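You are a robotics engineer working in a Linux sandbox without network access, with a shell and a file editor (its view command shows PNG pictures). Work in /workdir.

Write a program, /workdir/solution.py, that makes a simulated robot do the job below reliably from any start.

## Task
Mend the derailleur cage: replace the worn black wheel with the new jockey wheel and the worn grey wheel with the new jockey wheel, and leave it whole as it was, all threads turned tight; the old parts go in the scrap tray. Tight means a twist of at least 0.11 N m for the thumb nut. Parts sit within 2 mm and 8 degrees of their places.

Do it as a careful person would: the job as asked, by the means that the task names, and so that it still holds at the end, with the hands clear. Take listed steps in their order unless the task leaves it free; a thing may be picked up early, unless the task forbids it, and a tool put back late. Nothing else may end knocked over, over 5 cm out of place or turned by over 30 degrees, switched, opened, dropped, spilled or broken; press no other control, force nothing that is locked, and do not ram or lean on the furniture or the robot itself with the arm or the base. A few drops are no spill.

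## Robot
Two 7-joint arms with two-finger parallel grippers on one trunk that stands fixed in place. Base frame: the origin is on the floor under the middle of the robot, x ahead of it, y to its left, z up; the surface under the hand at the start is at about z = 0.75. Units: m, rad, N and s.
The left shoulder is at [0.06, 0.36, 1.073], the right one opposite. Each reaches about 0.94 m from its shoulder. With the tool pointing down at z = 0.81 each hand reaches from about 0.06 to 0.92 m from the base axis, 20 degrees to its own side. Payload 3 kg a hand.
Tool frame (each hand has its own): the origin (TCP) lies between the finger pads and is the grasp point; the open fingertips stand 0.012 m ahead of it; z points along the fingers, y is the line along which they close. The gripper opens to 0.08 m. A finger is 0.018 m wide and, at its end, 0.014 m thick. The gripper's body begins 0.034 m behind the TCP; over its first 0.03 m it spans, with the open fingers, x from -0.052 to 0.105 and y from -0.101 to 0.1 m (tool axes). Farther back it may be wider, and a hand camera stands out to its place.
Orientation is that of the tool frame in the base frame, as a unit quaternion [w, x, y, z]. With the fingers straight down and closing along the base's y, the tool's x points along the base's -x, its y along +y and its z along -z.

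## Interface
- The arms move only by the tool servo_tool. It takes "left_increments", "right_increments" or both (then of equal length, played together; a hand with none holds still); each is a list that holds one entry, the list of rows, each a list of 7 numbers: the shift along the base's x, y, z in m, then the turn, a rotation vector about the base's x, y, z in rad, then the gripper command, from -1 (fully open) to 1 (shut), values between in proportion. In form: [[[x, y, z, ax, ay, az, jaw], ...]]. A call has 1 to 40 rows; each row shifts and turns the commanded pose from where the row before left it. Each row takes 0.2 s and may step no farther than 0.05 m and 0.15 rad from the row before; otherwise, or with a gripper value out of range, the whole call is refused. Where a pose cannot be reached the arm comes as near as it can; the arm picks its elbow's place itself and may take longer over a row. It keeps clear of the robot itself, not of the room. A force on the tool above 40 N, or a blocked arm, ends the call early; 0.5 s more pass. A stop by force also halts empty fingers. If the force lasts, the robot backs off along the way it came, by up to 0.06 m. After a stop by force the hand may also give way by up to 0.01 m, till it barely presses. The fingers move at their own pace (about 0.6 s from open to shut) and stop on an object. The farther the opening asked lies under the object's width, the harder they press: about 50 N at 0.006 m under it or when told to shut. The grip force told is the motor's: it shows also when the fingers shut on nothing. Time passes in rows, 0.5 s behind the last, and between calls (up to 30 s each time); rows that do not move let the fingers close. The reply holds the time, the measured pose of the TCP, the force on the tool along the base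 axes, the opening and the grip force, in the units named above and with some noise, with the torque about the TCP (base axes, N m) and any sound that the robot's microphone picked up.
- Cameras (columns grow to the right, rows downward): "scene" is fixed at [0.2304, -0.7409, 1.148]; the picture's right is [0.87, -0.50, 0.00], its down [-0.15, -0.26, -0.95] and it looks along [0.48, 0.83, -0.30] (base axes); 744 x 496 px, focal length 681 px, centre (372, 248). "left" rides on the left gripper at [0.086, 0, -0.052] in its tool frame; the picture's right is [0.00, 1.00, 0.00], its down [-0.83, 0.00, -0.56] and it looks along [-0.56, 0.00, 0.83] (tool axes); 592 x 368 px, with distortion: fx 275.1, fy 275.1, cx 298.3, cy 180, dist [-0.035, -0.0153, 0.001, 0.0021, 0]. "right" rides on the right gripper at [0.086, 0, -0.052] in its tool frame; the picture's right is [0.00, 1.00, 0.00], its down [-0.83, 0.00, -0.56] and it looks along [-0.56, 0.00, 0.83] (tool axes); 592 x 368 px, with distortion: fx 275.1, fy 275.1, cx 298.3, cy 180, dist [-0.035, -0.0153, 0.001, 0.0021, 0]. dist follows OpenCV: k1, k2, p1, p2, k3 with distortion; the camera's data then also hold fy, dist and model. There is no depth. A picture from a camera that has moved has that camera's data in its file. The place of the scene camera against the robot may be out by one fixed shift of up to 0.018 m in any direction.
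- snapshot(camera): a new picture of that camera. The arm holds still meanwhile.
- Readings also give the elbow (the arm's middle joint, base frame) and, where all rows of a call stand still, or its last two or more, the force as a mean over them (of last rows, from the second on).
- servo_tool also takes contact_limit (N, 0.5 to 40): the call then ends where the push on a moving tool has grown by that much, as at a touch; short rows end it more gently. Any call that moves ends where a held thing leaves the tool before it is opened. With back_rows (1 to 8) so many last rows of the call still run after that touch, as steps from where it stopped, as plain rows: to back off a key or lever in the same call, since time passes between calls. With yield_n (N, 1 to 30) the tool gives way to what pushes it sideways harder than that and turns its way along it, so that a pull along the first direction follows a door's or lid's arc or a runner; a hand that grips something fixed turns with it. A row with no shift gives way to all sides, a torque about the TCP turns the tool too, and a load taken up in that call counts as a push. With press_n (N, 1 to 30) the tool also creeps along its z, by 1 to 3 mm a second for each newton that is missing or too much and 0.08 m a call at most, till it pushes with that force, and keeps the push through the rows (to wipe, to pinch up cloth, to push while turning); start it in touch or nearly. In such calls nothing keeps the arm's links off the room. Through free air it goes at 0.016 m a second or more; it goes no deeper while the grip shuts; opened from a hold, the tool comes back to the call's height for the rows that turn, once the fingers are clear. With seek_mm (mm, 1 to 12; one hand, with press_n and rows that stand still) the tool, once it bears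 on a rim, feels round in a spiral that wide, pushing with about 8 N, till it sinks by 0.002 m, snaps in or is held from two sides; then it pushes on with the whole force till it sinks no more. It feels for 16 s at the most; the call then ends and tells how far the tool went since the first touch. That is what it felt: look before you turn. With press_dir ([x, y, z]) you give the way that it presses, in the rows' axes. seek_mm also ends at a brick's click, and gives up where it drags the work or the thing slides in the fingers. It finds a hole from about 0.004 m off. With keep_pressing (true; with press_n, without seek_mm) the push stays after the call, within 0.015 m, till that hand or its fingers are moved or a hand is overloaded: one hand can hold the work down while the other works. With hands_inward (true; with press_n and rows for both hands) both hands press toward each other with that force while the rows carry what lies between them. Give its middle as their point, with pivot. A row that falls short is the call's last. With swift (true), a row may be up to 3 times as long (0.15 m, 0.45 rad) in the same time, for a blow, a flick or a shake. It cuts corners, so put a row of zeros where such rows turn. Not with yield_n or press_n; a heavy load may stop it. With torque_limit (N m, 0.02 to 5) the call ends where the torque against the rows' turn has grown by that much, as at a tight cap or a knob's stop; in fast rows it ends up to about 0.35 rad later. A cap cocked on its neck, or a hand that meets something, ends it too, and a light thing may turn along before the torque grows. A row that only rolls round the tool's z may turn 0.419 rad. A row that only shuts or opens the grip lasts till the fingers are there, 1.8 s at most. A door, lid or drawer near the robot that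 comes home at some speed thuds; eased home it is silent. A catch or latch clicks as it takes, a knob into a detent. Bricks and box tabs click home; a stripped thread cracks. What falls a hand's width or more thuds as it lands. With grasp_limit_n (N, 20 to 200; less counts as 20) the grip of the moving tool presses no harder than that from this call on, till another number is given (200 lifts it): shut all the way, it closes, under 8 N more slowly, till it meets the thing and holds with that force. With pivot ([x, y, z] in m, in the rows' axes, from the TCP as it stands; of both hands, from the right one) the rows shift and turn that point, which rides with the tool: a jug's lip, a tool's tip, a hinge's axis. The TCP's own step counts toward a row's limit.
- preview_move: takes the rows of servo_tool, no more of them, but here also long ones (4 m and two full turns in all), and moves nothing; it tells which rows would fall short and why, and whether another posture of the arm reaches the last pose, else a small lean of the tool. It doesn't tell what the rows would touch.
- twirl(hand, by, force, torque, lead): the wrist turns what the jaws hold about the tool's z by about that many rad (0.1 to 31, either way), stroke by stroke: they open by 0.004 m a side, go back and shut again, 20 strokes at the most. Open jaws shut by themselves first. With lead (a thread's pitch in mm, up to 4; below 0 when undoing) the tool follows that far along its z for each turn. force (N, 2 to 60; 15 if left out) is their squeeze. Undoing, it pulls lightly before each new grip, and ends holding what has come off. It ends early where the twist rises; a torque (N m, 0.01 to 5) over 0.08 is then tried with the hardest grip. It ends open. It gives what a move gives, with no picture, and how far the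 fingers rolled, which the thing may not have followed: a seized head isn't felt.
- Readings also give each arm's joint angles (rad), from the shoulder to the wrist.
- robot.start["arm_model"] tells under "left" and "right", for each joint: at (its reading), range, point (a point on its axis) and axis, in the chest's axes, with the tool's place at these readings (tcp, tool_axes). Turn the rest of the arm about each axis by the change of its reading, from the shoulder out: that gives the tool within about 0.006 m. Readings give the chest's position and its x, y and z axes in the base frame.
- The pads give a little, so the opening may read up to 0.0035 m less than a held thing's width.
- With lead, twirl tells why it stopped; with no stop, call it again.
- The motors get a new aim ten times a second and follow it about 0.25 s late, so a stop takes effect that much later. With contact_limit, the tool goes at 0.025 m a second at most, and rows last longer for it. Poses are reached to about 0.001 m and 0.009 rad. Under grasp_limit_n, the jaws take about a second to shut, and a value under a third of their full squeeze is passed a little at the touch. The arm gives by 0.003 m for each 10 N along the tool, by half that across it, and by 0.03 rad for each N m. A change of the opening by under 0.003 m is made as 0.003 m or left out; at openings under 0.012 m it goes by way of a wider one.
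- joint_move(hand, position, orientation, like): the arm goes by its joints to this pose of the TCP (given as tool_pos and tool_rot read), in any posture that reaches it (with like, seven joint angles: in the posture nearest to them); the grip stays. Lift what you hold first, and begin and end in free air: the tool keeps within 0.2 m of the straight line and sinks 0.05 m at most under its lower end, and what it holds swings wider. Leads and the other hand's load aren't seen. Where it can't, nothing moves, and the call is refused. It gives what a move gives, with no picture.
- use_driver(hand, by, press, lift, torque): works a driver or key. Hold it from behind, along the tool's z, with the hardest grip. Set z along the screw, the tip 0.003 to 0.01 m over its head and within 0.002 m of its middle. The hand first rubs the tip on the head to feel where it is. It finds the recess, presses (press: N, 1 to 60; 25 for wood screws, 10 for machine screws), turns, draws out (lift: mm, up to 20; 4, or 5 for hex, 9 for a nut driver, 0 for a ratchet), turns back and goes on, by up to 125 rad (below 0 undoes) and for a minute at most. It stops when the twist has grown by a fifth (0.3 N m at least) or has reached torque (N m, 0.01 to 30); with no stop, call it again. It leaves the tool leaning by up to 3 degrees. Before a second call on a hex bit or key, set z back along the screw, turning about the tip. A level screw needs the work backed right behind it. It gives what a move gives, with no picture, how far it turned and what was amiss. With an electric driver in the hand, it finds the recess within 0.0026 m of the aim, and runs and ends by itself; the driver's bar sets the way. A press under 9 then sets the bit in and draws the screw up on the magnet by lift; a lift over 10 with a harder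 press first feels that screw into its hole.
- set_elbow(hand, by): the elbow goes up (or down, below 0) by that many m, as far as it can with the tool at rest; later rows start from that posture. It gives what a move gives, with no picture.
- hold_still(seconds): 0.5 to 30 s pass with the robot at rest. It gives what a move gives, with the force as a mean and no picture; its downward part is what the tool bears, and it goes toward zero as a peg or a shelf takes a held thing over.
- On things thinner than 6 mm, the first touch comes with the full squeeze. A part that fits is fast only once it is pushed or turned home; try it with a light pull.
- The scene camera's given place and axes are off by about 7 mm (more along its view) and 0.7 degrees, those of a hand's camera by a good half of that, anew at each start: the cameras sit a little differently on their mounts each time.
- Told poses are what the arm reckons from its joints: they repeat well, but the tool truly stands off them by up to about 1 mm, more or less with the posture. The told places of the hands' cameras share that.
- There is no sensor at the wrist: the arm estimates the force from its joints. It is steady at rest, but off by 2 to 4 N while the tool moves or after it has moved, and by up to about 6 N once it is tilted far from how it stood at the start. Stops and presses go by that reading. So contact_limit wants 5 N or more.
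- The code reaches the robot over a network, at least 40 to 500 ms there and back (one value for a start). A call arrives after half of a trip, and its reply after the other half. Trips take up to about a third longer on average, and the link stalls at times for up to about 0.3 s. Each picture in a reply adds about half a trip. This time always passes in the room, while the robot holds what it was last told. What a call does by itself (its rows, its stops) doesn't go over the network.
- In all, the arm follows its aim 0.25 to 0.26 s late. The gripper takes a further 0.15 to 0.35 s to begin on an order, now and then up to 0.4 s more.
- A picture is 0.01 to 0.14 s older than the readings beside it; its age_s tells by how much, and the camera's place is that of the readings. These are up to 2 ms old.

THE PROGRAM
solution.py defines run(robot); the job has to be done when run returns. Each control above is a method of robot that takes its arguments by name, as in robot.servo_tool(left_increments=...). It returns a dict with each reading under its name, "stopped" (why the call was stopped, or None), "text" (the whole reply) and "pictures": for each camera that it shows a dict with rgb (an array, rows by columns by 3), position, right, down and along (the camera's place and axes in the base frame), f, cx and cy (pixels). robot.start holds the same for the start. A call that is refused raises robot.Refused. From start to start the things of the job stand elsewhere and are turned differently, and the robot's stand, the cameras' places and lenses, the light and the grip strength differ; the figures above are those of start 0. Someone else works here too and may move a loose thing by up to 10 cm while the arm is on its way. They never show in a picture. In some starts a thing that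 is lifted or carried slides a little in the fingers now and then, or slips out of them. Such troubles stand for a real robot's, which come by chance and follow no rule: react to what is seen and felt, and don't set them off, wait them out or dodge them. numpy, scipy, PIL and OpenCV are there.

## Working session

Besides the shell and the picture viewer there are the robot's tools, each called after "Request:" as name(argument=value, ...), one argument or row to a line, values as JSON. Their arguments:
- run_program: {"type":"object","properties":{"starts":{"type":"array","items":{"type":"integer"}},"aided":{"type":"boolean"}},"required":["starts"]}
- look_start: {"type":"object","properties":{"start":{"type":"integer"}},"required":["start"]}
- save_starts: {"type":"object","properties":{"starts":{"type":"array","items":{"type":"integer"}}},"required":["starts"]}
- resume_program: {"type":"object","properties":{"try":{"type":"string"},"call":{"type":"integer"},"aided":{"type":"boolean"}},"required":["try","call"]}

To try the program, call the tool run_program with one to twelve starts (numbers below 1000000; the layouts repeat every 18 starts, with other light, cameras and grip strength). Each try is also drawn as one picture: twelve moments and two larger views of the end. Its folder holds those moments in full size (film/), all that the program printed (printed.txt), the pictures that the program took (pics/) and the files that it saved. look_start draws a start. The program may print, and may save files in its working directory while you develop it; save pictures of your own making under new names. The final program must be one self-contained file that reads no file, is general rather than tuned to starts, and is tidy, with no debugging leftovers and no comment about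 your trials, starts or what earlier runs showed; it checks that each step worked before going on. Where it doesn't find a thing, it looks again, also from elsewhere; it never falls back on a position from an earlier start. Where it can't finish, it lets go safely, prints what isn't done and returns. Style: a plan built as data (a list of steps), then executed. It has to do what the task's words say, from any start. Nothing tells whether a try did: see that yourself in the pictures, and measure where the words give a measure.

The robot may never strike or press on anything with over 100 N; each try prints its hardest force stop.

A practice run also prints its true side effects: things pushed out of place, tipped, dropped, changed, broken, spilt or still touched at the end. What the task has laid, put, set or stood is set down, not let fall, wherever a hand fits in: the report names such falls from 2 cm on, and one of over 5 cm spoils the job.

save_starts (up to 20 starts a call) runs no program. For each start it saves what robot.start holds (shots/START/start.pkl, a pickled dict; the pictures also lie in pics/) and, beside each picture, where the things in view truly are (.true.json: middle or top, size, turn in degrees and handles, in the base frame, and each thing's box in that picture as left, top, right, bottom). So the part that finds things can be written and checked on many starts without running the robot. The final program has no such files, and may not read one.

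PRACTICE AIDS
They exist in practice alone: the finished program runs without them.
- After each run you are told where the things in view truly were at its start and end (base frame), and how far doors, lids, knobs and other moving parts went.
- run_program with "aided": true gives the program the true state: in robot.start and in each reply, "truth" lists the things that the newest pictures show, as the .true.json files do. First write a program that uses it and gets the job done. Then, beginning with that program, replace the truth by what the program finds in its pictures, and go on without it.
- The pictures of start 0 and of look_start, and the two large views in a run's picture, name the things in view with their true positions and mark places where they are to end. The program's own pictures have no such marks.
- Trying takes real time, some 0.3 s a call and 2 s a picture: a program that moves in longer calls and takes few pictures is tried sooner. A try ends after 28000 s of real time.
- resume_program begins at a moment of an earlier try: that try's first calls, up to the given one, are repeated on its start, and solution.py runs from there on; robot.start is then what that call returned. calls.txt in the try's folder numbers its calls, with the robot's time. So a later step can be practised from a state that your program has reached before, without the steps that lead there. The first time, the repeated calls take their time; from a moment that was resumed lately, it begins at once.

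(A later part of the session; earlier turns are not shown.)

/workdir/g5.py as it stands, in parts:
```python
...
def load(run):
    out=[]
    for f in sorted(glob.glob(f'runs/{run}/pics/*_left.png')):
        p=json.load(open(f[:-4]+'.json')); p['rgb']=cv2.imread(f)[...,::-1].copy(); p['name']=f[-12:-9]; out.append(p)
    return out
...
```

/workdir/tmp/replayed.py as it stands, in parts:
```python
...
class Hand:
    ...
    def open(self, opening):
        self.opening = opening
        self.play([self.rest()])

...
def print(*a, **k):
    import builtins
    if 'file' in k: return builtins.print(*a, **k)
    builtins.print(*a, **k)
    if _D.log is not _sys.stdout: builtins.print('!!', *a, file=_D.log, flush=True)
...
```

Request:
run_program(
  starts=[100,101,102,103,104,105,106,107,108,109,110,111],
)

```text
start 100: the program ran to its end; ended at 961 s after 420 calls; force stops 0; side effects: none; picture: runs/014_start100/film.png
truly, at the start (base frame, m): rear derailleur middle [0.625, 0.093, 0.789], turned -96.0 degrees; new jockey wheel middle [0.651, 0.426, 0.771], turned -87.0 degrees; new jockey wheel middle [0.657, 0.333, 0.771], turned -87.0 degrees; cage plate middle [0.625, 0.093, 0.817], turned -96.0 degrees; thumb nut middle [0.629, 0.13, 0.823], turned -96.0 degrees; thumb nut middle [0.621, 0.056, 0.823], turned -96.0 degrees; worn black wheel middle [0.629, 0.129, 0.81], turned -96.0 degrees; worn grey wheel middle [0.621, 0.056, 0.81], turned -96.0 degrees; scrap tray top [0.605, -0.097, 0.754], turned -80.0 degrees; jockey wheel board middle [0.569, 0.375, 0.76], turned -87.0 degrees; scrap tray middle [0.605, -0.097, 0.764], turned -80.0 degrees; derailleur leaflet middle [0.851, -0.275, 0.883], turned -85.0 degrees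; box spanner middle [0.882, 0.106, 0.767], turned -62.0 degrees; derailleur cage middle [0.835, 0.683, 0.876], turned to -0.0 degrees (shut 0.0, open 70.0); pliers handle middle [0.894, 0.014, 0.755], turned to -0.0 degrees (shut -6.0, open 32.0); pliers middle [0.887, 0.009, 0.755], turned -80.0 degrees
truly, at the end (base frame, m): rear derailleur middle [0.625, 0.092, 0.789], turned -96.0 degrees; new jockey wheel middle [0.621, 0.055, 0.81], turned -96.0 degrees; new jockey wheel middle [0.629, 0.129, 0.81], turned 116.0 degrees; cage plate middle [0.625, 0.092, 0.817], turned -96.0 degrees; thumb nut middle [0.629, 0.129, 0.823], turned 144.0 degrees; thumb nut middle [0.621, 0.056, 0.823], turned -163.0 degrees; worn black wheel middle [0.622, -0.079, 0.758], turned -15.0 degrees; worn grey wheel middle [0.589, -0.118, 0.758], turned -14.0 degrees; scrap tray top [0.605, -0.097, 0.754], turned -80.0 degrees; jockey wheel board middle [0.569, 0.375, 0.76], turned -87.0 degrees
truly, parts that move: derailleur cage turns from 0 (shut) to 70 (open) degrees: -0 at the start, -0 to -0 on the way, -0 at the end; pliers handle turns from -6 (shut) to 32 (open) degrees: -0 at the start, -0 to -0 on the way, -0 at the end; ninth length of chain turns from -100 (shut) to 100 (open) degrees: -0 at the start, -0 to -0 on the way, -0 at the end; second length of chain turns from -100 (shut) to 100 (open) degrees: -0 at the start, -0 to -0 on the way, -0 at the end; third length of chain turns from -100 (shut) to 100 (open) degrees: -0 at the start, -0 to -0 on the way, -0 at the end; fourth length of chain turns from -100 (shut) to 100 (open) degrees: 0 at the start, 0 to 0 on the way, 0 at the end; fifth length of chain turns from -100 (shut) to 100 (open) degrees: -0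 at the start, -0 to -0 on the way, -0 at the end; sixth length of chain turns from -100 (shut) to 100 (open) degrees: -0 at the start, -0 to -0 on the way, -0 at the end
Trying to fit a new wheel in its place: the first new wheel has slid in the fingers.
Trying to set the second nut on its stud: the fingers did not close on the second nut.
The cage is mended and the worn wheels are in the scrap tray.

start 101: the program ran to its end; ended at 906 s after 396 calls; force stops 0; side effects: none; picture: runs/014_start101/film.png
truly, at the start (base frame, m): rear derailleur middle [0.632, 0.016, 0.789], turned -22.0 degrees; new jockey wheel middle [0.727, 0.289, 0.771], turned -83.0 degrees; new jockey wheel middle [0.737, 0.197, 0.771], turned -83.0 degrees; cage plate middle [0.632, 0.016, 0.817], turned -22.0 degrees; thumb nut middle [0.598, 0.03, 0.823], turned -22.0 degrees; thumb nut middle [0.666, 0.002, 0.823], turned -22.0 degrees; worn black wheel middle [0.598, 0.03, 0.81], turned -22.0 degrees; worn grey wheel middle [0.667, 0.002, 0.81], turned -22.0 degrees; scrap tray top [0.55, -0.238, 0.754], turned -92.0 degrees; scrap tray middle [0.55, -0.238, 0.764], turned -92.0 degrees; jockey wheel board middle [0.648, 0.234, 0.76], turned -83.0 degrees; derailleur leaflet middle [0.762, -0.447, 0.883], turned -85.0 degrees; pliers handle middle [0.855, -0.188, 0.755], turned to -0.0 degrees (shut -6.0, open 32.0); pliers middle [0.847, -0.192, 0.755], turned -92.0 degrees; box spanner middle [0.863, -0.096, 0.767], turned -74.0 degrees; derailleur cage middle [0.934, 0.479, 0.876], turned to -0.0 degrees (shut 0.0, open 70.0)
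truly, at the end (base frame, m): rear derailleur middle [0.632, 0.016, 0.789], turned -22.0 degrees; new jockey wheel middle [0.666, 0.002, 0.81], turned -105.0 degrees; new jockey wheel middle [0.597, 0.03, 0.81], turned -104.0 degrees; cage plate middle [0.632, 0.016, 0.817], turned -23.0 degrees; thumb nut middle [0.598, 0.03, 0.823], turned -157.0 degrees; thumb nut middle [0.666, 0.002, 0.823], turned 157.0 degrees; worn black wheel middle [0.531, -0.22, 0.758], turned 22.0 degrees; worn grey wheel middle [0.569, -0.257, 0.758], turned -158.0 degrees; scrap tray top [0.55, -0.239, 0.754], turned -92.0 degrees
truly, parts that move: pliers handle turns from -6 (shut) to 32 (open) degrees: -0 at the start, -0 to -0 on the way, -0 at the end; derailleur cage turns from 0 (shut) to 70 (open) degrees: -0 at the start, -0 to -0 on the way, -0 at the end; third length of chain turns from -100 (shut) to 100 (open) degrees: -0 at the start, -0 to -0 on the way, -0 at the end; fourth length of chain turns from -100 (shut) to 100 (open) degrees: 0 at the start, 0 to 0 on the way, 0 at the end; second length of chain turns from -100 (shut) to 100 (open) degrees: -0 at the start, -0 to -0 on the way, -0 at the end; ninth length of chain turns from -100 (shut) to 100 (open) degrees: -0 at the start, -0 to -0 on the way, -0 at the end; eighteenth length of chain turns from -100 (shut) to 100 (open) degrees: 0 at the start, 0 to 0 on the way, 0 at the end; nineteenth length of chain turns from -100 (shut) to 100 (open) degrees: 0 at the start, 0 to 0 on the way, 0 at the end
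The cage is mended and the worn wheels are in the scrap tray.

start 102: the program ran to its end; ended at 845 s after 373 calls; force stops 0; side effects: none; picture: runs/014_start102/film.png
truly, at the start (base frame, m): rear derailleur middle [0.671, 0.072, 0.789], turned -137.0 degrees; new jockey wheel middle [0.705, 0.427, 0.771], turned -79.0 degrees; new jockey wheel middle [0.722, 0.336, 0.771], turned -79.0 degrees; cage plate middle [0.671, 0.072, 0.817], turned -137.0 degrees; thumb nut middle [0.698, 0.097, 0.823], turned -137.0 degrees; thumb nut middle [0.644, 0.047, 0.823], turned -137.0 degrees; worn black wheel middle [0.698, 0.097, 0.81], turned -137.0 degrees; worn grey wheel middle [0.644, 0.046, 0.81], turned -137.0 degrees; scrap tray top [0.573, -0.117, 0.754], turned -90.0 degrees; jockey wheel board middle [0.63, 0.366, 0.76], turned -79.0 degrees; scrap tray middle [0.573, -0.117, 0.764], turned -90.0 degrees; derailleur leaflet middle [0.795, -0.32, 0.883], turned -84.0 degrees
truly, at the end (base frame, m): rear derailleur middle [0.672, 0.072, 0.789], turned -137.0 degrees; new jockey wheel middle [0.645, 0.046, 0.81], turned -105.0 degrees; new jockey wheel middle [0.699, 0.096, 0.81], turned -88.0 degrees; cage plate middle [0.672, 0.071, 0.817], turned -137.0 degrees; thumb nut middle [0.699, 0.097, 0.823], turned 76.0 degrees; thumb nut middle [0.645, 0.047, 0.823], turned 71.0 degrees; worn black wheel middle [0.595, -0.102, 0.758], turned -25.0 degrees; worn grey wheel middle [0.555, -0.135, 0.758], turned -155.0 degrees; scrap tray top [0.574, -0.118, 0.754], turned -90.0 degrees; spare pedal middle [0.532, -0.623, 0.761], turned -4.0 degrees; spare pedal platform middle [0.528, -0.678, 0.761], turned to 0.0 degrees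 (shut 0.0, open 360.0)
truly, parts that move: spare pedal platform turns from 0 (shut) to 360 (open) degrees: 0 at the start, 0 to 0 on the way, 0 at the end; pliers handle turns from -6 (shut) to 32 (open) degrees: -0 at the start, -0 to -0 on the way, -0 at the end; ninth length of chain turns from -100 (shut) to 100 (open) degrees: -0 at the start, -0 to -0 on the way, -0 at the end; second length of chain turns from -100 (shut) to 100 (open) degrees: -0 at the start, -0 to -0 on the way, -0 at the end; third length of chain turns from -100 (shut) to 100 (open) degrees: -0 at the start, -0 to -0 on the way, -0 at the end; fourth length of chain turns from -100 (shut) to 100 (open) degrees: 0 at the start, 0 to 0 on the way, 0 at the end; eighteenth length of chain turns from -100 (shut) to 100 (open) degrees: 0 at the start, 0 to 0 on the way, 0 at the end; nineteenth length of chain turns from -100 (shut) to 100 (open) degrees: 0 at the start, 0 to 0 on the way, 0 at the end
The cage is mended and the worn wheels are in the scrap tray.

start 103: the program ran to its end; ended at 939 s after 395 calls; force stops 0; side effects: none; picture: runs/014_start103/film.png
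truly, at the start (base frame, m): rear derailleur middle [0.547, 0.02, 0.789], turned -114.0 degrees; new jockey wheel middle [0.659, 0.301, 0.771], turned -103.0 degrees; new jockey wheel middle [0.638, 0.211, 0.771], turned -103.0 degrees; cage plate middle [0.547, 0.02, 0.817], turned -114.0 degrees; thumb nut middle [0.562, 0.054, 0.823], turned -114.0 degrees; thumb nut middle [0.532, -0.014, 0.823], turned -114.0 degrees; worn black wheel middle [0.562, 0.053, 0.81], turned -114.0 degrees; worn grey wheel middle [0.532, -0.014, 0.81], turned -114.0 degrees; scrap tray top [0.528, -0.177, 0.754], turned -88.0 degrees; derailleur leaflet middle [0.744, -0.403, 0.883], turned -88.0 degrees; scrap tray middle [0.528, -0.177, 0.764], turned -88.0 degrees; jockey wheel board middle [0.566, 0.277, 0.76], turned -103.0 degrees; pliers middle [0.821, -0.109, 0.755], turned -88.0 degrees; pliers handle middle [0.829, -0.105, 0.755], turned to -0.0 degrees (shut -6.0, open 32.0); box spanner middle [0.83, -0.012, 0.767], turned -70.0 degrees
truly, at the end (base frame, m): rear derailleur middle [0.547, 0.02, 0.789], turned -115.0 degrees; new jockey wheel middle [0.532, -0.014, 0.81], turned -98.0 degrees; new jockey wheel middle [0.562, 0.054, 0.81], turned -98.0 degrees; cage plate middle [0.547, 0.02, 0.817], turned -115.0 degrees; thumb nut middle [0.562, 0.054, 0.823], turned 131.0 degrees; thumb nut middle [0.531, -0.013, 0.823], turned 167.0 degrees; worn black wheel middle [0.55, -0.16, 0.758], turned -22.0 degrees; worn grey wheel middle [0.509, -0.195, 0.758], turned -153.0 degrees; scrap tray top [0.528, -0.177, 0.754], turned -88.0 degrees; spare pedal middle [0.509, -0.684, 0.761], turned -2.0 degrees; jockey wheel board middle [0.566, 0.277, 0.76], turned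 -103.0 degrees
truly, parts that move: pliers handle turns from -6 (shut) to 32 (open) degrees: -0 at the start, -0 to -0 on the way, -0 at the end; ninth length of chain turns from -100 (shut) to 100 (open) degrees: -0 at the start, -0 to -0 on the way, -0 at the end; third length of chain turns from -100 (shut) to 100 (open) degrees: -0 at the start, -0 to -0 on the way, -0 at the end; fourth length of chain turns from -100 (shut) to 100 (open) degrees: 0 at the start, 0 to 0 on the way, 0 at the end; derailleur cage turns from 0 (shut) to 70 (open) degrees: -0 at the start, -0 to -0 on the way, -0 at the end; fifth length of chain turns from -100 (shut) to 100 (open) degrees: -0 at the start, -0 to -0 on the way, -0 at the end; seventeenth length of chain turns from -100 (shut) to 100 (open) degrees: 0 at the start, 0 to 0 on the way, 0 at the end; sixth length of chain turns from -100 (shut) to 100 (open) degrees: -0 at the start, -0 to -0 on the way, -0 at the end
Trying to set the second nut on its stud: the fingers did not close on the second nut.
The cage is mended and the worn wheels are in the scrap tray.

start 104: the program ran to its end; ended at 748 s after 375 calls; force stops 0; side effects: none; picture: runs/014_start104/film.png
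truly, at the start (base frame, m): rear derailleur middle [0.664, 0.168, 0.789], turned -149.0 degrees; new jockey wheel middle [0.608, 0.47, 0.771], turned -81.0 degrees; new jockey wheel middle [0.623, 0.379, 0.771], turned -81.0 degrees; cage plate middle [0.664, 0.168, 0.817], turned -149.0 degrees; thumb nut middle [0.696, 0.187, 0.823], turned -149.0 degrees; thumb nut middle [0.633, 0.149, 0.823], turned -149.0 degrees; worn black wheel middle [0.696, 0.187, 0.81], turned -149.0 degrees; worn grey wheel middle [0.632, 0.149, 0.81], turned -149.0 degrees; scrap tray top [0.585, -0.086, 0.754], turned -77.0 degrees; scrap tray middle [0.585, -0.086, 0.764], turned -77.0 degrees; jockey wheel board middle [0.532, 0.411, 0.76], turned -81.0 degrees; derailleur leaflet middle [0.828, -0.228, 0.883], turned -74.0 degrees
truly, at the end (base frame, m): rear derailleur middle [0.663, 0.169, 0.789], turned -149.0 degrees; new jockey wheel middle [0.631, 0.15, 0.81], turned -116.0 degrees; new jockey wheel middle [0.695, 0.188, 0.81], turned -100.0 degrees; cage plate middle [0.663, 0.17, 0.817], turned -149.0 degrees; thumb nut middle [0.695, 0.188, 0.823], turned 58.0 degrees; thumb nut middle [0.631, 0.15, 0.823], turned 92.0 degrees; worn black wheel middle [0.608, -0.098, 0.758], turned -175.0 degrees; worn grey wheel middle [0.563, -0.076, 0.758], turned -144.0 degrees; scrap tray top [0.586, -0.086, 0.754], turned -77.0 degrees; jockey wheel board middle [0.531, 0.412, 0.76], turned -81.0 degrees
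truly, parts that move: pliers handle turns from -6 (shut) to 32 (open) degrees: -0 at the start, -0 to -0 on the way, -0 at the end; ninth length of chain turns from -100 (shut) to 100 (open) degrees: -0 at the start, -0 to -0 on the way, -0 at the end; eighth length of chain turns from -100 (shut) to 100 (open) degrees: 0 at the start, 0 to 0 on the way, 0 at the end; derailleur cage turns from 0 (shut) to 70 (open) degrees: -0 at the start, -0 to -0 on the way, -0 at the end; second length of chain turns from -100 (shut) to 100 (open) degrees: -0 at the start, -0 to -0 on the way, -0 at the end; third length of chain turns from -100 (shut) to 100 (open) degrees: -0 at the start, -0 to -0 on the way, -0 at the end; nineteenth length of chain turns from -100 (shut) to 100 (open) degrees: 0 at the start, 0 to 0 on the way, 0 at the end; eighteenth length of chain turns from -100 (shut) to 100 (open) degrees: 0 at the start, 0 to 0 on the way, 0 at the end
The cage is mended and the worn wheels are in the scrap tray.

start 105: the program ran to its end; ended at 827 s after 404 calls; force stops 1, the hardest at 40 N; side effects: none; picture: runs/014_start105/film.png
truly, at the start (base frame, m): rear derailleur middle [0.661, 0.181, 0.789], turned -137.0 degrees; new jockey wheel middle [0.642, 0.447, 0.771], turned -85.0 degrees; new jockey wheel middle [0.649, 0.354, 0.771], turned -85.0 degrees; cage plate middle [0.661, 0.18, 0.817], turned -137.0 degrees; thumb nut middle [0.688, 0.206, 0.823], turned -137.0 degrees; thumb nut middle [0.633, 0.155, 0.823], turned -137.0 degrees; worn black wheel middle [0.687, 0.205, 0.81], turned -137.0 degrees; worn grey wheel middle [0.633, 0.155, 0.81], turned -137.0 degrees; scrap tray top [0.601, -0.03, 0.754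], turned -78.0 degrees; scrap tray middle [0.601, -0.03, 0.764], turned -78.0 degrees; jockey wheel board middle [0.561, 0.394, 0.76], turned -85.0 degrees; derailleur leaflet middle [0.873, -0.196, 0.883], turned -77.0 degrees; pliers handle middle [0.885, 0.092, 0.755], turned to -0.0 degrees (shut -6.0, open 32.0); pliers middle [0.879, 0.086, 0.755], turned -78.0 degrees; box spanner middle [0.871, 0.183, 0.767], turned -60.0 degrees
truly, at the end (base frame, m): rear derailleur middle [0.661, 0.18, 0.789], turned -137.0 degrees; new jockey wheel middle [0.633, 0.155, 0.81], turned -121.0 degrees; new jockey wheel middle [0.688, 0.205, 0.81], turned -105.0 degrees; cage plate middle [0.661, 0.18, 0.817], turned -137.0 degrees; thumb nut middle [0.688, 0.205, 0.823], turned 84.0 degrees; thumb nut middle [0.633, 0.155, 0.823], turned 99.0 degrees; worn black wheel middle [0.585, -0.053, 0.758], turned -176.0 degrees; worn grey wheel middle [0.616, -0.01, 0.758], turned -143.0 degrees; scrap tray top [0.601, -0.03, 0.754], turned -78.0 degrees; jockey wheel board middle [0.56, 0.394, 0.76], turned -85.0 degrees
truly, parts that move: pliers handle turns from -6 (shut) to 32 (open) degrees: -0 at the start, -0 to -0 on the way, -0 at the end; ninth length of chain turns from -100 (shut) to 100 (open) degrees: -0 at the start, -0 to -0 on the way, -0 at the end; second length of chain turns from -100 (shut) to 100 (open) degrees: -0 at the start, -0 to -0 on the way, -0 at the end; third length of chain turns from -100 (shut) to 100 (open) degrees: -0 at the start, -0 to -0 on the way, -0 at the end; fourth length of chain turns from -100 (shut) to 100 (open) degrees: 0 at the start, 0 to 0 on the way, 0 at the end; fifth length of chain turns from -100 (shut) to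 100 (open) degrees: -0 at the start, -0 to -0 on the way, -0 at the end; sixth length of chain turns from -100 (shut) to 100 (open) degrees: -0 at the start, -0 to -0 on the way, -0 at the end; seventh length of chain turns from -100 (shut) to 100 (open) degrees: 0 at the start, 0 to 0 on the way, 0 at the end
Trying to put the plate back: the plate has slid in the fingers.
The cage is mended and the worn wheels are in the scrap tray.

start 106: the program ran to its end; ended at 828 s after 396 calls; force stops 0; side effects: none; picture: runs/014_start106/film.png
truly, at the start (base frame, m): rear derailleur middle [0.651, -0.008, 0.789], turned -113.0 degrees; new jockey wheel middle [0.784, 0.315, 0.771], turned -83.0 degrees; new jockey wheel middle [0.794, 0.223, 0.771], turned -83.0 degrees; cage plate middle [0.651, -0.008, 0.817], turned -113.0 degrees; thumb nut middle [0.666, 0.025, 0.823], turned -113.0 degrees; thumb nut middle [0.636, -0.042, 0.823], turned -113.0 degrees; worn black wheel middle [0.665, 0.025, 0.81], turned -113.0 degrees; worn grey wheel middle [0.636, -0.043, 0.81], turned -113.0 degrees; scrap tray top [0.638, -0.224, 0.754], turned -90.0 degrees; scrap tray middle [0.638, -0.224, 0.764], turned -90.0 degrees; derailleur leaflet middle [0.861, -0.422, 0.883], turned -92.0 degrees; jockey wheel board middle [0.705, 0.259, 0.76], turned -83.0 degrees; pliers handle middle [0.941, -0.164, 0.755], turned to -0.0 degrees (shut -6.0, open 32.0); pliers middle [0.933, -0.168, 0.755], turned -90.0 degrees; box spanner middle [0.946, -0.071, 0.767], turned -72.0 degrees
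truly, at the end (base frame, m): rear derailleur middle [0.65, -0.008, 0.789], turned -114.0 degrees; new jockey wheel middle [0.635, -0.043, 0.81], turned -147.0 degrees; new jockey wheel middle [0.665, 0.025, 0.81], turned -32.0 degrees; cage plate middle [0.65, -0.009, 0.817], turned -114.0 degrees; thumb nut middle [0.665, 0.026, 0.823], turned 86.0 degrees; thumb nut middle [0.635, -0.042, 0.823], turned 125.0 degrees; worn black wheel middle [0.658, -0.241, 0.758], turned 155.0 degrees; worn grey wheel middle [0.619, -0.208, 0.758], turned -156.0 degrees; scrap tray top [0.638, -0.224, 0.754], turned -90.0 degrees
truly, parts that move: pliers handle turns from -6 (shut) to 32 (open) degrees: -0 at the start, -0 to -0 on the way, -0 at the end; derailleur cage turns from 0 (shut) to 70 (open) degrees: -0 at the start, -0 to -0 on the way, -0 at the end; second length of chain turns from -100 (shut) to 100 (open) degrees: -0 at the start, -0 to -0 on the way, -0 at the end; third length of chain turns from -100 (shut) to 100 (open) degrees: -0 at the start, -0 to -0 on the way, -0 at the end; fourth length of chain turns from -100 (shut) to 100 (open) degrees: 0 at the start, 0 to 0 on the way, 0 at the end; fifth length of chain turns from -100 (shut) to 100 (open) degrees: -0 at the start, -0 to -0 on the way, -0 at the end; seventeenth length of chain turns from -100 (shut) to 100 (open) degrees: 0 at the start, 0 to 0 on the way, 0 at the end; sixth length of chain turns from -100 (shut) to 100 (open) degrees: -0 at the start, -0 to -0 on the way, -0 at the end
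The cage is mended and the worn wheels are in the scrap tray.

start 107: the program ran to its end; ended at 879 s after 400 calls; force stops 0; side effects: none; picture: runs/014_start107/film.png
truly, at the start (base frame, m): rear derailleur middle [0.576, -0.003, 0.789], turned -79.0 degrees; new jockey wheel middle [0.697, 0.289, 0.771], turned -94.0 degrees; new jockey wheel middle [0.69, 0.197, 0.771], turned -94.0 degrees; cage plate middle [0.576, -0.003, 0.817], turned -79.0 degrees; thumb nut middle [0.569, 0.033, 0.823], turned -79.0 degrees; thumb nut middle [0.583, -0.039, 0.823], turned -79.0 degrees; worn black wheel middle [0.569, 0.033, 0.81], turned -79.0 degrees; worn grey wheel middle [0.583, -0.04, 0.81], turned -79.0 degrees; scrap tray top [0.496, -0.248, 0.754], turned -94.0 degrees; derailleur leaflet middle [0.698, -0.464, 0.883], turned -90.0 degrees; scrap tray middle [0.496, -0.248, 0.764], turned -94.0 degrees; pliers handle middle [0.803, -0.211, 0.755], turned to -0.0 degrees (shut -6.0, open 32.0); pliers middle [0.795, -0.214, 0.755], turned -94.0 degrees; box spanner middle [0.815, -0.119, 0.767], turned -76.0 degrees; jockey wheel board middle [0.608, 0.25, 0.76], turned -94.0 degrees; broken spoke middle [0.933, -0.23, 0.751], turned -94.0 degrees
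truly, at the end (base frame, m): rear derailleur middle [0.576, -0.004, 0.789], turned -79.0 degrees; new jockey wheel middle [0.582, -0.04, 0.81], turned -144.0 degrees; new jockey wheel middle [0.568, 0.032, 0.81], turned -161.0 degrees; cage plate middle [0.576, -0.004, 0.817], turned -79.0 degrees; thumb nut middle [0.569, 0.033, 0.823], turned 136.0 degrees; thumb nut middle [0.583, -0.04, 0.823], turned 118.0 degrees; worn black wheel middle [0.495, -0.23, 0.758], turned 1.0 degrees; worn grey wheel middle [0.515, -0.265, 0.759], turned -177.0 degrees; scrap tray top [0.496, -0.249, 0.754], turned -94.0 degrees; scrap tray middle [0.496, -0.249, 0.764], turned -94.0 degrees; derailleur leaflet middle [0.698, -0.464, 0.883], turned -90.0 degrees
truly, parts that move: pliers handle turns from -6 (shut) to 32 (open) degrees: -0 at the start, -0 to -0 on the way, -0 at the end; ninth length of chain turns from -100 (shut) to 100 (open) degrees: -0 at the start, -0 to -0 on the way, -0 at the end; eighth length of chain turns from -100 (shut) to 100 (open) degrees: 0 at the start, 0 to 0 on the way, 0 at the end; second length of chain turns from -100 (shut) to 100 (open) degrees: -0 at the start, -0 to -0 on the way, -0 at the end; third length of chain turns from -100 (shut) to 100 (open) degrees: -0 at the start, -0 to -0 on the way, -0 at the end; derailleur cage turns from 0 (shut) to 70 (open) degrees: -0 at the start, -0 to -0 on the way, -0 at the end; fourth length of chain turns from -100 (shut) to 100 (open) degrees: 0 at the start, 0 to 0 on the way, 0 at the end; fifth length of chain turns from -100 (shut) to 100 (open) degrees: -0 at the start, -0 to -0 on the way, -0 at the end
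The cage is mended and the worn wheels are in the scrap tray.

start 108: the program ran to its end; ended at 814 s after 383 calls; force stops 0; side effects: none; picture: runs/014_start108/film.png
truly, at the start (base frame, m): rear derailleur middle [0.669, 0.159, 0.789], turned -77.0 degrees; new jockey wheel middle [0.64, 0.466, 0.771], turned -81.0 degrees; new jockey wheel middle [0.654, 0.374, 0.771], turned -81.0 degrees; cage plate middle [0.669, 0.159, 0.817], turned -77.0 degrees; thumb nut middle [0.661, 0.195, 0.823], turned -77.0 degrees; thumb nut middle [0.677, 0.123, 0.823], turned -77.0 degrees; worn black wheel middle [0.661, 0.195, 0.81], turned -77.0 degrees; worn grey wheel middle [0.677, 0.122, 0.81], turned -77.0 degrees; scrap tray top [0.536, -0.055, 0.754], turned -83.0 degrees; scrap tray middle [0.536, -0.055, 0.764], turned -83.0 degrees; jockey wheel board middle [0.563, 0.408, 0.76], turned -81.0 degrees; derailleur leaflet middle [0.788, -0.223, 0.883], turned -86.0 degrees; box spanner middle [0.825, 0.132, 0.767], turned -66.0 degrees
truly, at the end (base frame, m): rear derailleur middle [0.669, 0.159, 0.789], turned -77.0 degrees; new jockey wheel middle [0.677, 0.123, 0.81], turned 169.0 degrees; new jockey wheel middle [0.66, 0.195, 0.81], turned -175.0 degrees; cage plate middle [0.669, 0.159, 0.817], turned -77.0 degrees; thumb nut middle [0.66, 0.195, 0.823], turned 157.0 degrees; thumb nut middle [0.677, 0.123, 0.823], turned 152.0 degrees; worn black wheel middle [0.554, -0.036, 0.758], turned -2.0 degrees; worn grey wheel middle [0.519, -0.074, 0.758], turned -17.0 degrees; scrap tray top [0.536, -0.055, 0.754], turned -83.0 degrees; jockey wheel board middle [0.563, 0.408, 0.76], turned -81.0 degrees; spare pedal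 middle [0.554, -0.561, 0.761], turned 3.0 degrees; spare pedal platform middle [0.556, -0.617, 0.761], turned to 0.0 degrees (shut 0.0, open 360.0)
truly, parts that move: spare pedal platform turns from 0 (shut) to 360 (open) degrees: 0 at the start, 0 to 0 on the way, 0 at the end; pliers handle turns from -6 (shut) to 32 (open) degrees: -0 at the start, -0 to -0 on the way, -0 at the end; ninth length of chain turns from -100 (shut) to 100 (open) degrees: -0 at the start, -0 to -0 on the way, -0 at the end; eighth length of chain turns from -100 (shut) to 100 (open) degrees: 0 at the start, 0 to 0 on the way, 0 at the end; second length of chain turns from -100 (shut) to 100 (open) degrees: -0 at the start, -0 to -0 on the way, -0 at the end; third length of chain turns from -100 (shut) to 100 (open) degrees: -0 at the start, -0 to -0 on the way, -0 at the end; fourth length of chain turns from -100 (shut) to 100 (open) degrees: 0 at the start, 0 to 0 on the way, 0 at the end; fifth length of chain turns from -100 (shut) to 100 (open) degrees: -0 at the start, -0 to -0 on the way, -0 at the end
The cage is mended and the worn wheels are in the scrap tray.

start 109: the program ran to its end; ended at 1070 s after 435 calls; force stops 0; side effects: none; picture: runs/014_start109/film.png
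truly, at the start (base frame, m): rear derailleur middle [0.748, 0.1, 0.789], turned -76.0 degrees; new jockey wheel middle [0.753, 0.39, 0.771], turned -92.0 degrees; new jockey wheel middle [0.749, 0.297, 0.771], turned -92.0 degrees; cage plate middle [0.748, 0.1, 0.817], turned -76.0 degrees; thumb nut middle [0.739, 0.136, 0.823], turned -76.0 degrees; thumb nut middle [0.757, 0.064, 0.823], turned -76.0 degrees; worn black wheel middle [0.739, 0.136, 0.81], turned -76.0 degrees; worn grey wheel middle [0.757, 0.064, 0.81], turned -76.0 degrees; scrap tray top [0.649, -0.089, 0.754], turned -87.0 degrees; jockey wheel board middle [0.666, 0.347, 0.76], turned -92.0 degrees; scrap tray middle [0.649, -0.089, 0.764], turned -87.0 degrees; derailleur leaflet middle [0.857, -0.311, 0.883], turned -87.0 degrees
truly, at the end (base frame, m): rear derailleur middle [0.746, 0.1, 0.789], turned -76.0 degrees; new jockey wheel middle [0.754, 0.064, 0.81], turned 119.0 degrees; new jockey wheel middle [0.737, 0.135, 0.81], turned -175.0 degrees; cage plate middle [0.746, 0.099, 0.817], turned -77.0 degrees; thumb nut middle [0.737, 0.136, 0.823], turned 150.0 degrees; thumb nut middle [0.755, 0.064, 0.823], turned 122.0 degrees; worn black wheel middle [0.629, -0.074, 0.758], turned -5.0 degrees; worn grey wheel middle [0.671, -0.107, 0.758], turned -21.0 degrees; scrap tray top [0.649, -0.089, 0.754], turned -87.0 degrees
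truly, parts that move: pliers handle turns from -6 (shut) to 32 (open) degrees: -0 at the start, -0 to -0 on the way, -0 at the end; ninth length of chain turns from -100 (shut) to 100 (open) degrees: -0 at the start, -0 to -0 on the way, -0 at the end; tenth length of chain turns from -100 (shut) to 100 (open) degrees: -0 at the start, -0 to -0 on the way, -0 at the end; third length of chain turns from -100 (shut) to 100 (open) degrees: -0 at the start, -0 to -0 on the way, -0 at the end; second length of chain turns from -100 (shut) to 100 (open) degrees: -0 at the start, -0 to -0 on the way, -0 at the end; fourth length of chain turns from -100 (shut) to 100 (open) degrees: 0 at the start, 0 to 0 on the way, 0 at the end; fifth length of chain turns from -100 (shut) to 100 (open) degrees: -0 at the start, -0 to -0 on the way, -0 at the end; sixth length of chain turns from -100 (shut) to 100 (open) degrees: -0 at the start, -0 to -0 on the way, -0 at the end
Trying to fit a new wheel in its place: the second new wheel has slid in the fingers.
Trying to fit a new wheel in its place: the second new wheel has slid in the fingers.
The cage is mended and the worn wheels are in the scrap tray.

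start 110: the program ran to its end; ended at 757 s after 374 calls; force stops 0; side effects: none; picture: runs/014_start110/film.png
truly, at the start (base frame, m): rear derailleur middle [0.676, 0.017, 0.789], turned -142.0 degrees; new jockey wheel middle [0.912, 0.196, 0.771], turned -130.0 degrees; new jockey wheel middle [0.852, 0.126, 0.771], turned -130.0 degrees; cage plate middle [0.676, 0.017, 0.817], turned -142.0 degrees; thumb nut middle [0.705, 0.04, 0.823], turned -142.0 degrees; thumb nut middle [0.647, -0.005, 0.823], turned -142.0 degrees; worn black wheel middle [0.705, 0.04, 0.81], turned -142.0 degrees; worn grey wheel middle [0.647, -0.006, 0.81], turned -142.0 degrees; scrap tray top [0.547, -0.127, 0.754], turned -120.0 degrees; derailleur leaflet middle [0.628, -0.408, 0.883], turned -118.0 degrees; scrap tray middle [0.547, -0.127, 0.764], turned -120.0 degrees; jockey wheel board middle [0.817, 0.216, 0.76], turned -130.0 degrees
truly, at the end (base frame, m): rear derailleur middle [0.676, 0.018, 0.789], turned -142.0 degrees; new jockey wheel middle [0.647, -0.005, 0.81], turned -44.0 degrees; new jockey wheel middle [0.705, 0.04, 0.81], turned -126.0 degrees; cage plate middle [0.675, 0.018, 0.817], turned -142.0 degrees; thumb nut middle [0.705, 0.041, 0.823], turned 71.0 degrees; thumb nut middle [0.647, -0.005, 0.823], turned 67.0 degrees; worn black wheel middle [0.556, -0.151, 0.758], turned 158.0 degrees; worn grey wheel middle [0.537, -0.103, 0.758], turned 175.0 degrees; scrap tray top [0.547, -0.127, 0.754], turned -120.0 degrees; spare pedal middle [0.258, -0.544, 0.761], turned -34.0 degrees; pedal middle [0.354, -0.6, 0.761], turned -20.0 degrees; derailleur leaflet middle [0.628, -0.408, 0.883], turned -118.0 degrees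; spare pedal platform middle [0.227, -0.59, 0.761], turned to 0.0 degrees (shut 0.0, open 360.0); pedal platform middle [0.335, -0.652, 0.761], turned to 0.0 degrees (shut 0.0, open 360.0); grease brush middle [0.42, -0.704, 0.756], turned -117.0 degrees
truly, parts that move: pedal platform turns from 0 (shut) to 360 (open) degrees: 0 at the start, 0 to 0 on the way, 0 at the end; pliers handle turns from -6 (shut) to 32 (open) degrees: -0 at the start, -0 to -0 on the way, -0 at the end; second length of chain turns from -100 (shut) to 100 (open) degrees: -0 at the start, -0 to -0 on the way, -0 at the end; third length of chain turns from -100 (shut) to 100 (open) degrees: -0 at the start, -0 to -0 on the way, -0 at the end; fourth length of chain turns from -100 (shut) to 100 (open) degrees: 0 at the start, 0 to 0 on the way, 0 at the end; fifth length of chain turns from -100 (shut) to 100 (open) degrees: -0 at the start, -0 to -0 on the way, -0 at the end; sixth length of chain turns from -100 (shut) to 100 (open) degrees: -0 at the start, -0 to -0 on the way, -0 at the end; seventh length of chain turns from -100 (shut) to 100 (open) degrees: 0 at the start, 0 to 0 on the way, 0 at the end
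The cage is mended and the worn wheels are in the scrap tray.

start 111: the program ran to its end; ended at 843 s after 407 calls; force stops 0; side effects: none; picture: runs/014_start111/film.png
truly, at the start (base frame, m): rear derailleur middle [0.657, 0.102, 0.789], turned -163.0 degrees; new jockey wheel middle [0.715, 0.352, 0.771], turned -93.0 degrees; new jockey wheel middle [0.711, 0.259, 0.771], turned -93.0 degrees; cage plate middle [0.657, 0.102, 0.817], turned -163.0 degrees; thumb nut middle [0.692, 0.112, 0.823], turned -163.0 degrees; thumb nut middle [0.621, 0.091, 0.823], turned -163.0 degrees; worn black wheel middle [0.692, 0.112, 0.81], turned -163.0 degrees; worn grey wheel middle [0.621, 0.091, 0.81], turned -163.0 degrees; scrap tray top [0.61, -0.139, 0.754], turned -86.0 degrees; jockey wheel board middle [0.628, 0.31, 0.76], turned -93.0 degrees; scrap tray middle [0.61, -0.139, 0.764], turned -86.0 degrees; derailleur leaflet middle [0.842, -0.34, 0.883], turned -90.0 degrees; pliers handle middle [0.908, -0.058, 0.755], turned to -0.0 degrees (shut -6.0, open 32.0); pliers middle [0.901, -0.062, 0.755], turned -86.0 degrees; box spanner middle [0.906, 0.035, 0.767], turned -68.0 degrees
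truly, at the end (base frame, m): rear derailleur middle [0.656, 0.102, 0.789], turned -163.0 degrees; new jockey wheel middle [0.62, 0.091, 0.81], turned -98.0 degrees; new jockey wheel middle [0.691, 0.113, 0.81], turned -114.0 degrees; cage plate middle [0.656, 0.102, 0.817], turned -163.0 degrees; thumb nut middle [0.691, 0.113, 0.823], turned 35.0 degrees; thumb nut middle [0.62, 0.092, 0.823], turned 29.0 degrees; worn black wheel middle [0.591, -0.121, 0.758], turned 159.0 degrees; worn grey wheel middle [0.632, -0.155, 0.758], turned -151.0 degrees; scrap tray top [0.61, -0.14, 0.754], turned -86.0 degrees
truly, parts that move: pliers handle turns from -6 (shut) to 32 (open) degrees: -0 at the start, -0 to -0 on the way, -0 at the end; ninth length of chain turns from -100 (shut) to 100 (open) degrees: -0 at the start, -0 to -0 on the way, -0 at the end; fourth length of chain turns from -100 (shut) to 100 (open) degrees: 0 at the start, 0 to 0 on the way, 0 at the end; third length of chain turns from -100 (shut) to 100 (open) degrees: -0 at the start, -0 to -0 on the way, -0 at the end; fifth length of chain turns from -100 (shut) to 100 (open) degrees: -0 at the start, -0 to -0 on the way, -0 at the end; second length of chain turns from -100 (shut) to 100 (open) degrees: -0 at the start, -0 to -0 on the way, -0 at the end; sixth length of chain turns from -100 (shut) to 100 (open) degrees: -0 at the start, -0 to -0 on the way, -0 at the end; seventh length of chain turns from -100 (shut) to 100 (open) degrees: 0 at the start, 0 to 0 on the way, 0 at the end
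Trying to fit a new wheel in its place: the second new wheel has slid in the fingers.
The cage is mended and the worn wheels are in the scrap tray.
```

View /workdir/runs/014_start107/film.png

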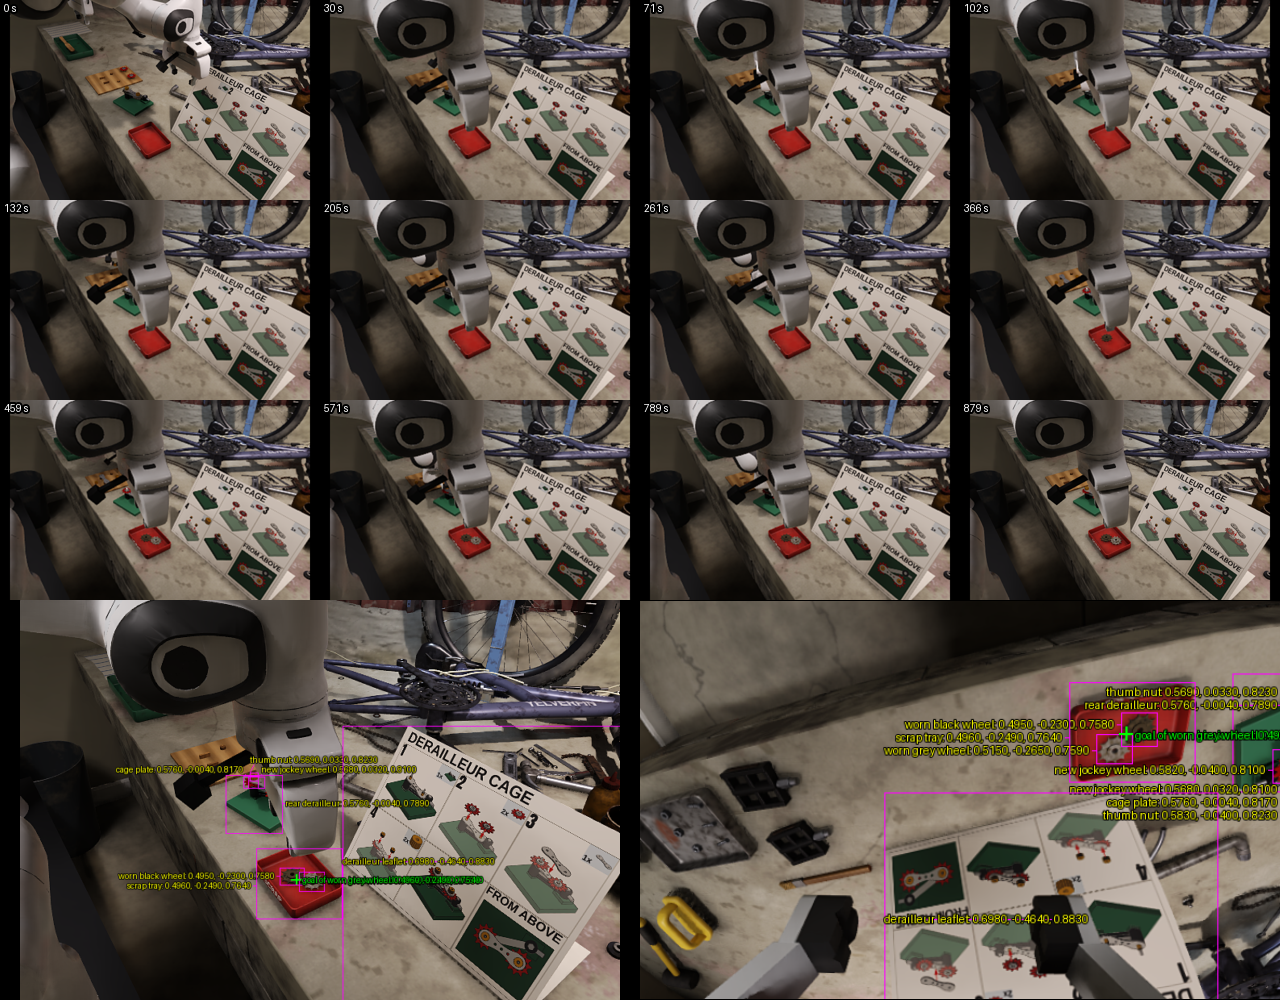

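```bash
cd /workdir && cp solution.py tmp/solution_014.py; ls runs/014_start105 runs/014_start105/film; cat runs/014_start105/printed.txt; grep -v "servo_tool$\|snapshot$" runs/014_start105/calls.txt | head -20; ls runs/014_start103/pics | wc -l; ls runs/014_start103/pics | grep png | tail -22 | tr '\n' ' '
```

```text
runs/014_start105:
calls.txt
film
film.png
pics
printed.txt
solution.py

runs/014_start105/film:
00_0s.png
01_33s.png
02_74s.png
03_105s.png
04_135s.png
05_179s.png
06_266s.png
07_328s.png
08_412s.png
09_512s.png
10_706s.png
11_827s.png
Trying to put the plate back: the plate has slid in the fingers.
The cage is mended and the worn wheels are in the scrap tray.
129 295.0 s set_elbow
130 299.5 s joint_move
337 669.2 s twirl
394 808.3 s twirl
200
320_left.png 323_left.png 325_left.png 327_left.png 362_left.png 364_left.png 366_left.png 369_left.png 376_left.png 378_left.png 380_left.png 382_left.png 389_left.png 391_left.png 392_left.png 398_left.png 402_left.png 404_left.png 406_left.png 408_left.png 441_left.png 443_left.png 
```

```bash
cd /workdir && cat > t24.py <<'E'
import sys,cv2,numpy as np,glob,json
run=sys.argv[1]; ims=[]
for n in sys.argv[2:]:
    f=glob.glob(f'runs/{run}/pics/{int(n):03d}_*.png')[0]; im=cv2.imread(f); cv2.putText(im,n,(5,20),0,.7,(0,0,255),2); ims.append(im)
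    j=json.load(open(f[:-3]+'json')); print(n,np.round(j['position'],4))
while len(ims)%3: ims.append(ims[0]*0)
cv2.imwrite('tmp/v.png',np.vstack([np.hstack(ims[i:i+3]) for i in range(0,len(ims),3)]))
E
python t24.py 014_start103 366 369 376 378 380 382; ls runs/014_start100/pics | grep png | tail -24 | tr '\n' ' '; sed -n '325,350p' runs/014_start103/calls.txt | tr '\n' ';'
```

```text
366 [0.4921 0.248  0.9268]
369 [0.5021 0.2917 0.8979]
376 [0.4985 0.2604 0.8971]
378 [0.4951 0.3057 0.9281]
380 [0.5416 0.3297 0.9275]
382 [0.5467 0.2857 0.8975]
336_left.png 345_left.png 349_left.png 351_left.png 354_left.png 356_left.png 387_left.png 389_left.png 392_left.png 394_left.png 401_left.png 403_left.png 407_left.png 410_left.png 416_left.png 418_left.png 419_left.png 427_left.png 431_left.png 433_left.png 436_left.png 438_left.png 467_left.png 469_left.png 325 717.2 s servo_tool;326 720.9 s servo_tool;327 722.3 s servo_tool;328 723.7 s servo_tool;329 724.9 s servo_tool;330 726.7 s servo_tool;331 727.1 s snapshot;332 729.0 s servo_tool;333 729.2 s snapshot;334 745.4 s servo_tool;335 745.7 s snapshot;336 747.5 s servo_tool;337 747.8 s snapshot;338 749.6 s servo_tool;339 753.4 s servo_tool;340 754.7 s servo_tool;341 756.9 s servo_tool;342 760.4 s servo_tool;343 760.6 s snapshot;344 762.5 s servo_tool;345 762.8 s snapshot;346 763.4 s snapshot;347 765.1 s servo_tool;348 768.0 s servo_tool;349 769.6 s servo_tool;350 771.5 s servo_tool;
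```

View /workdir/tmp/v.png

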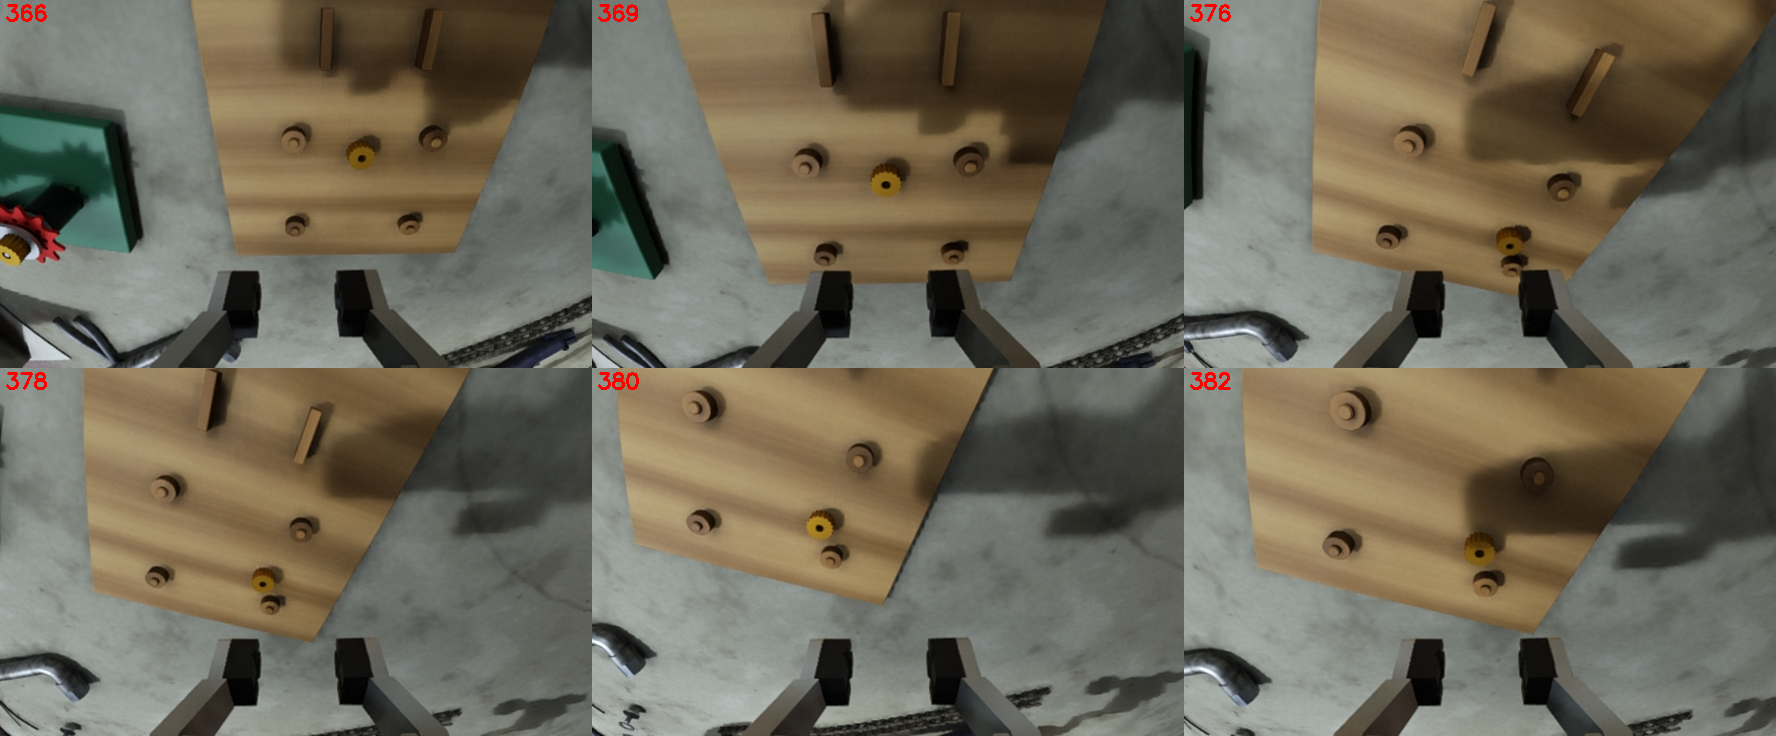

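```bash
cd /workdir && python t24.py 014_start100 394 401 410 && cp tmp/v.png tmp/v1.png; python - <<'E'
import glob,json,numpy as np
for f in sorted(glob.glob('runs/014_start107/pics/*.json')):
    if 'true' in f: continue
    p=json.load(open(f))['position']
    if p[1]<-0.12 and p[2]<1: print(f[-14:],np.round(p,3))
E
```

```text
394 [0.3993 0.3465 0.8978]
401 [0.3932 0.323  0.898 ]
410 [0.4607 0.3239 0.8973]
/167_left.json [ 0.408 -0.184  0.928]
/169_left.json [ 0.405 -0.23   0.898]
/170_left.json [ 0.405 -0.229  0.898]
/180_left.json [ 0.41  -0.226  0.898]
/182_left.json [ 0.413 -0.181  0.927]
230_right.json [ 0.542 -0.127  0.954]
232_right.json [ 0.588 -0.125  0.925]
239_right.json [ 0.445 -0.308  0.927]
241_right.json [ 0.446 -0.263  0.897]
248_right.json [ 0.427 -0.304  0.927]
250_right.json [ 0.43  -0.26   0.897]
251_right.json [ 0.43  -0.26   0.897]
261_right.json [ 0.43  -0.261  0.897]
263_right.json [ 0.427 -0.306  0.928]
```

```bash
cd /workdir && cmp solution.py tmp/solution_014.py && echo same && wc -l solution.py && ls
```

```text
same
1244 solution.py
__pycache__
build.sh
collect.py
data.py
dev
edit.py
fake.py
g0.py
g1.py
g2.py
g3.py
g4.py
g5.py
g6.py
g7.py
geom_old.py
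holds.py
lay.py
mont.py
pics
replay.py
runs
seg.sh
shots
show.py
solution.py
src
start0
summ.sh
t1.py
t10.py
t11.py
t12.py
t13.py
t14.py
t15.py
t16.py
t17.py
t18.py
t19.py
t2.py
t20.py
t21.py
t22.py
t23.py
t24.py
t3.py
t4.py
t5.py
t6.py
t7.py
t8.py
t9.py
tmp
vis0.py
xlib.py
```

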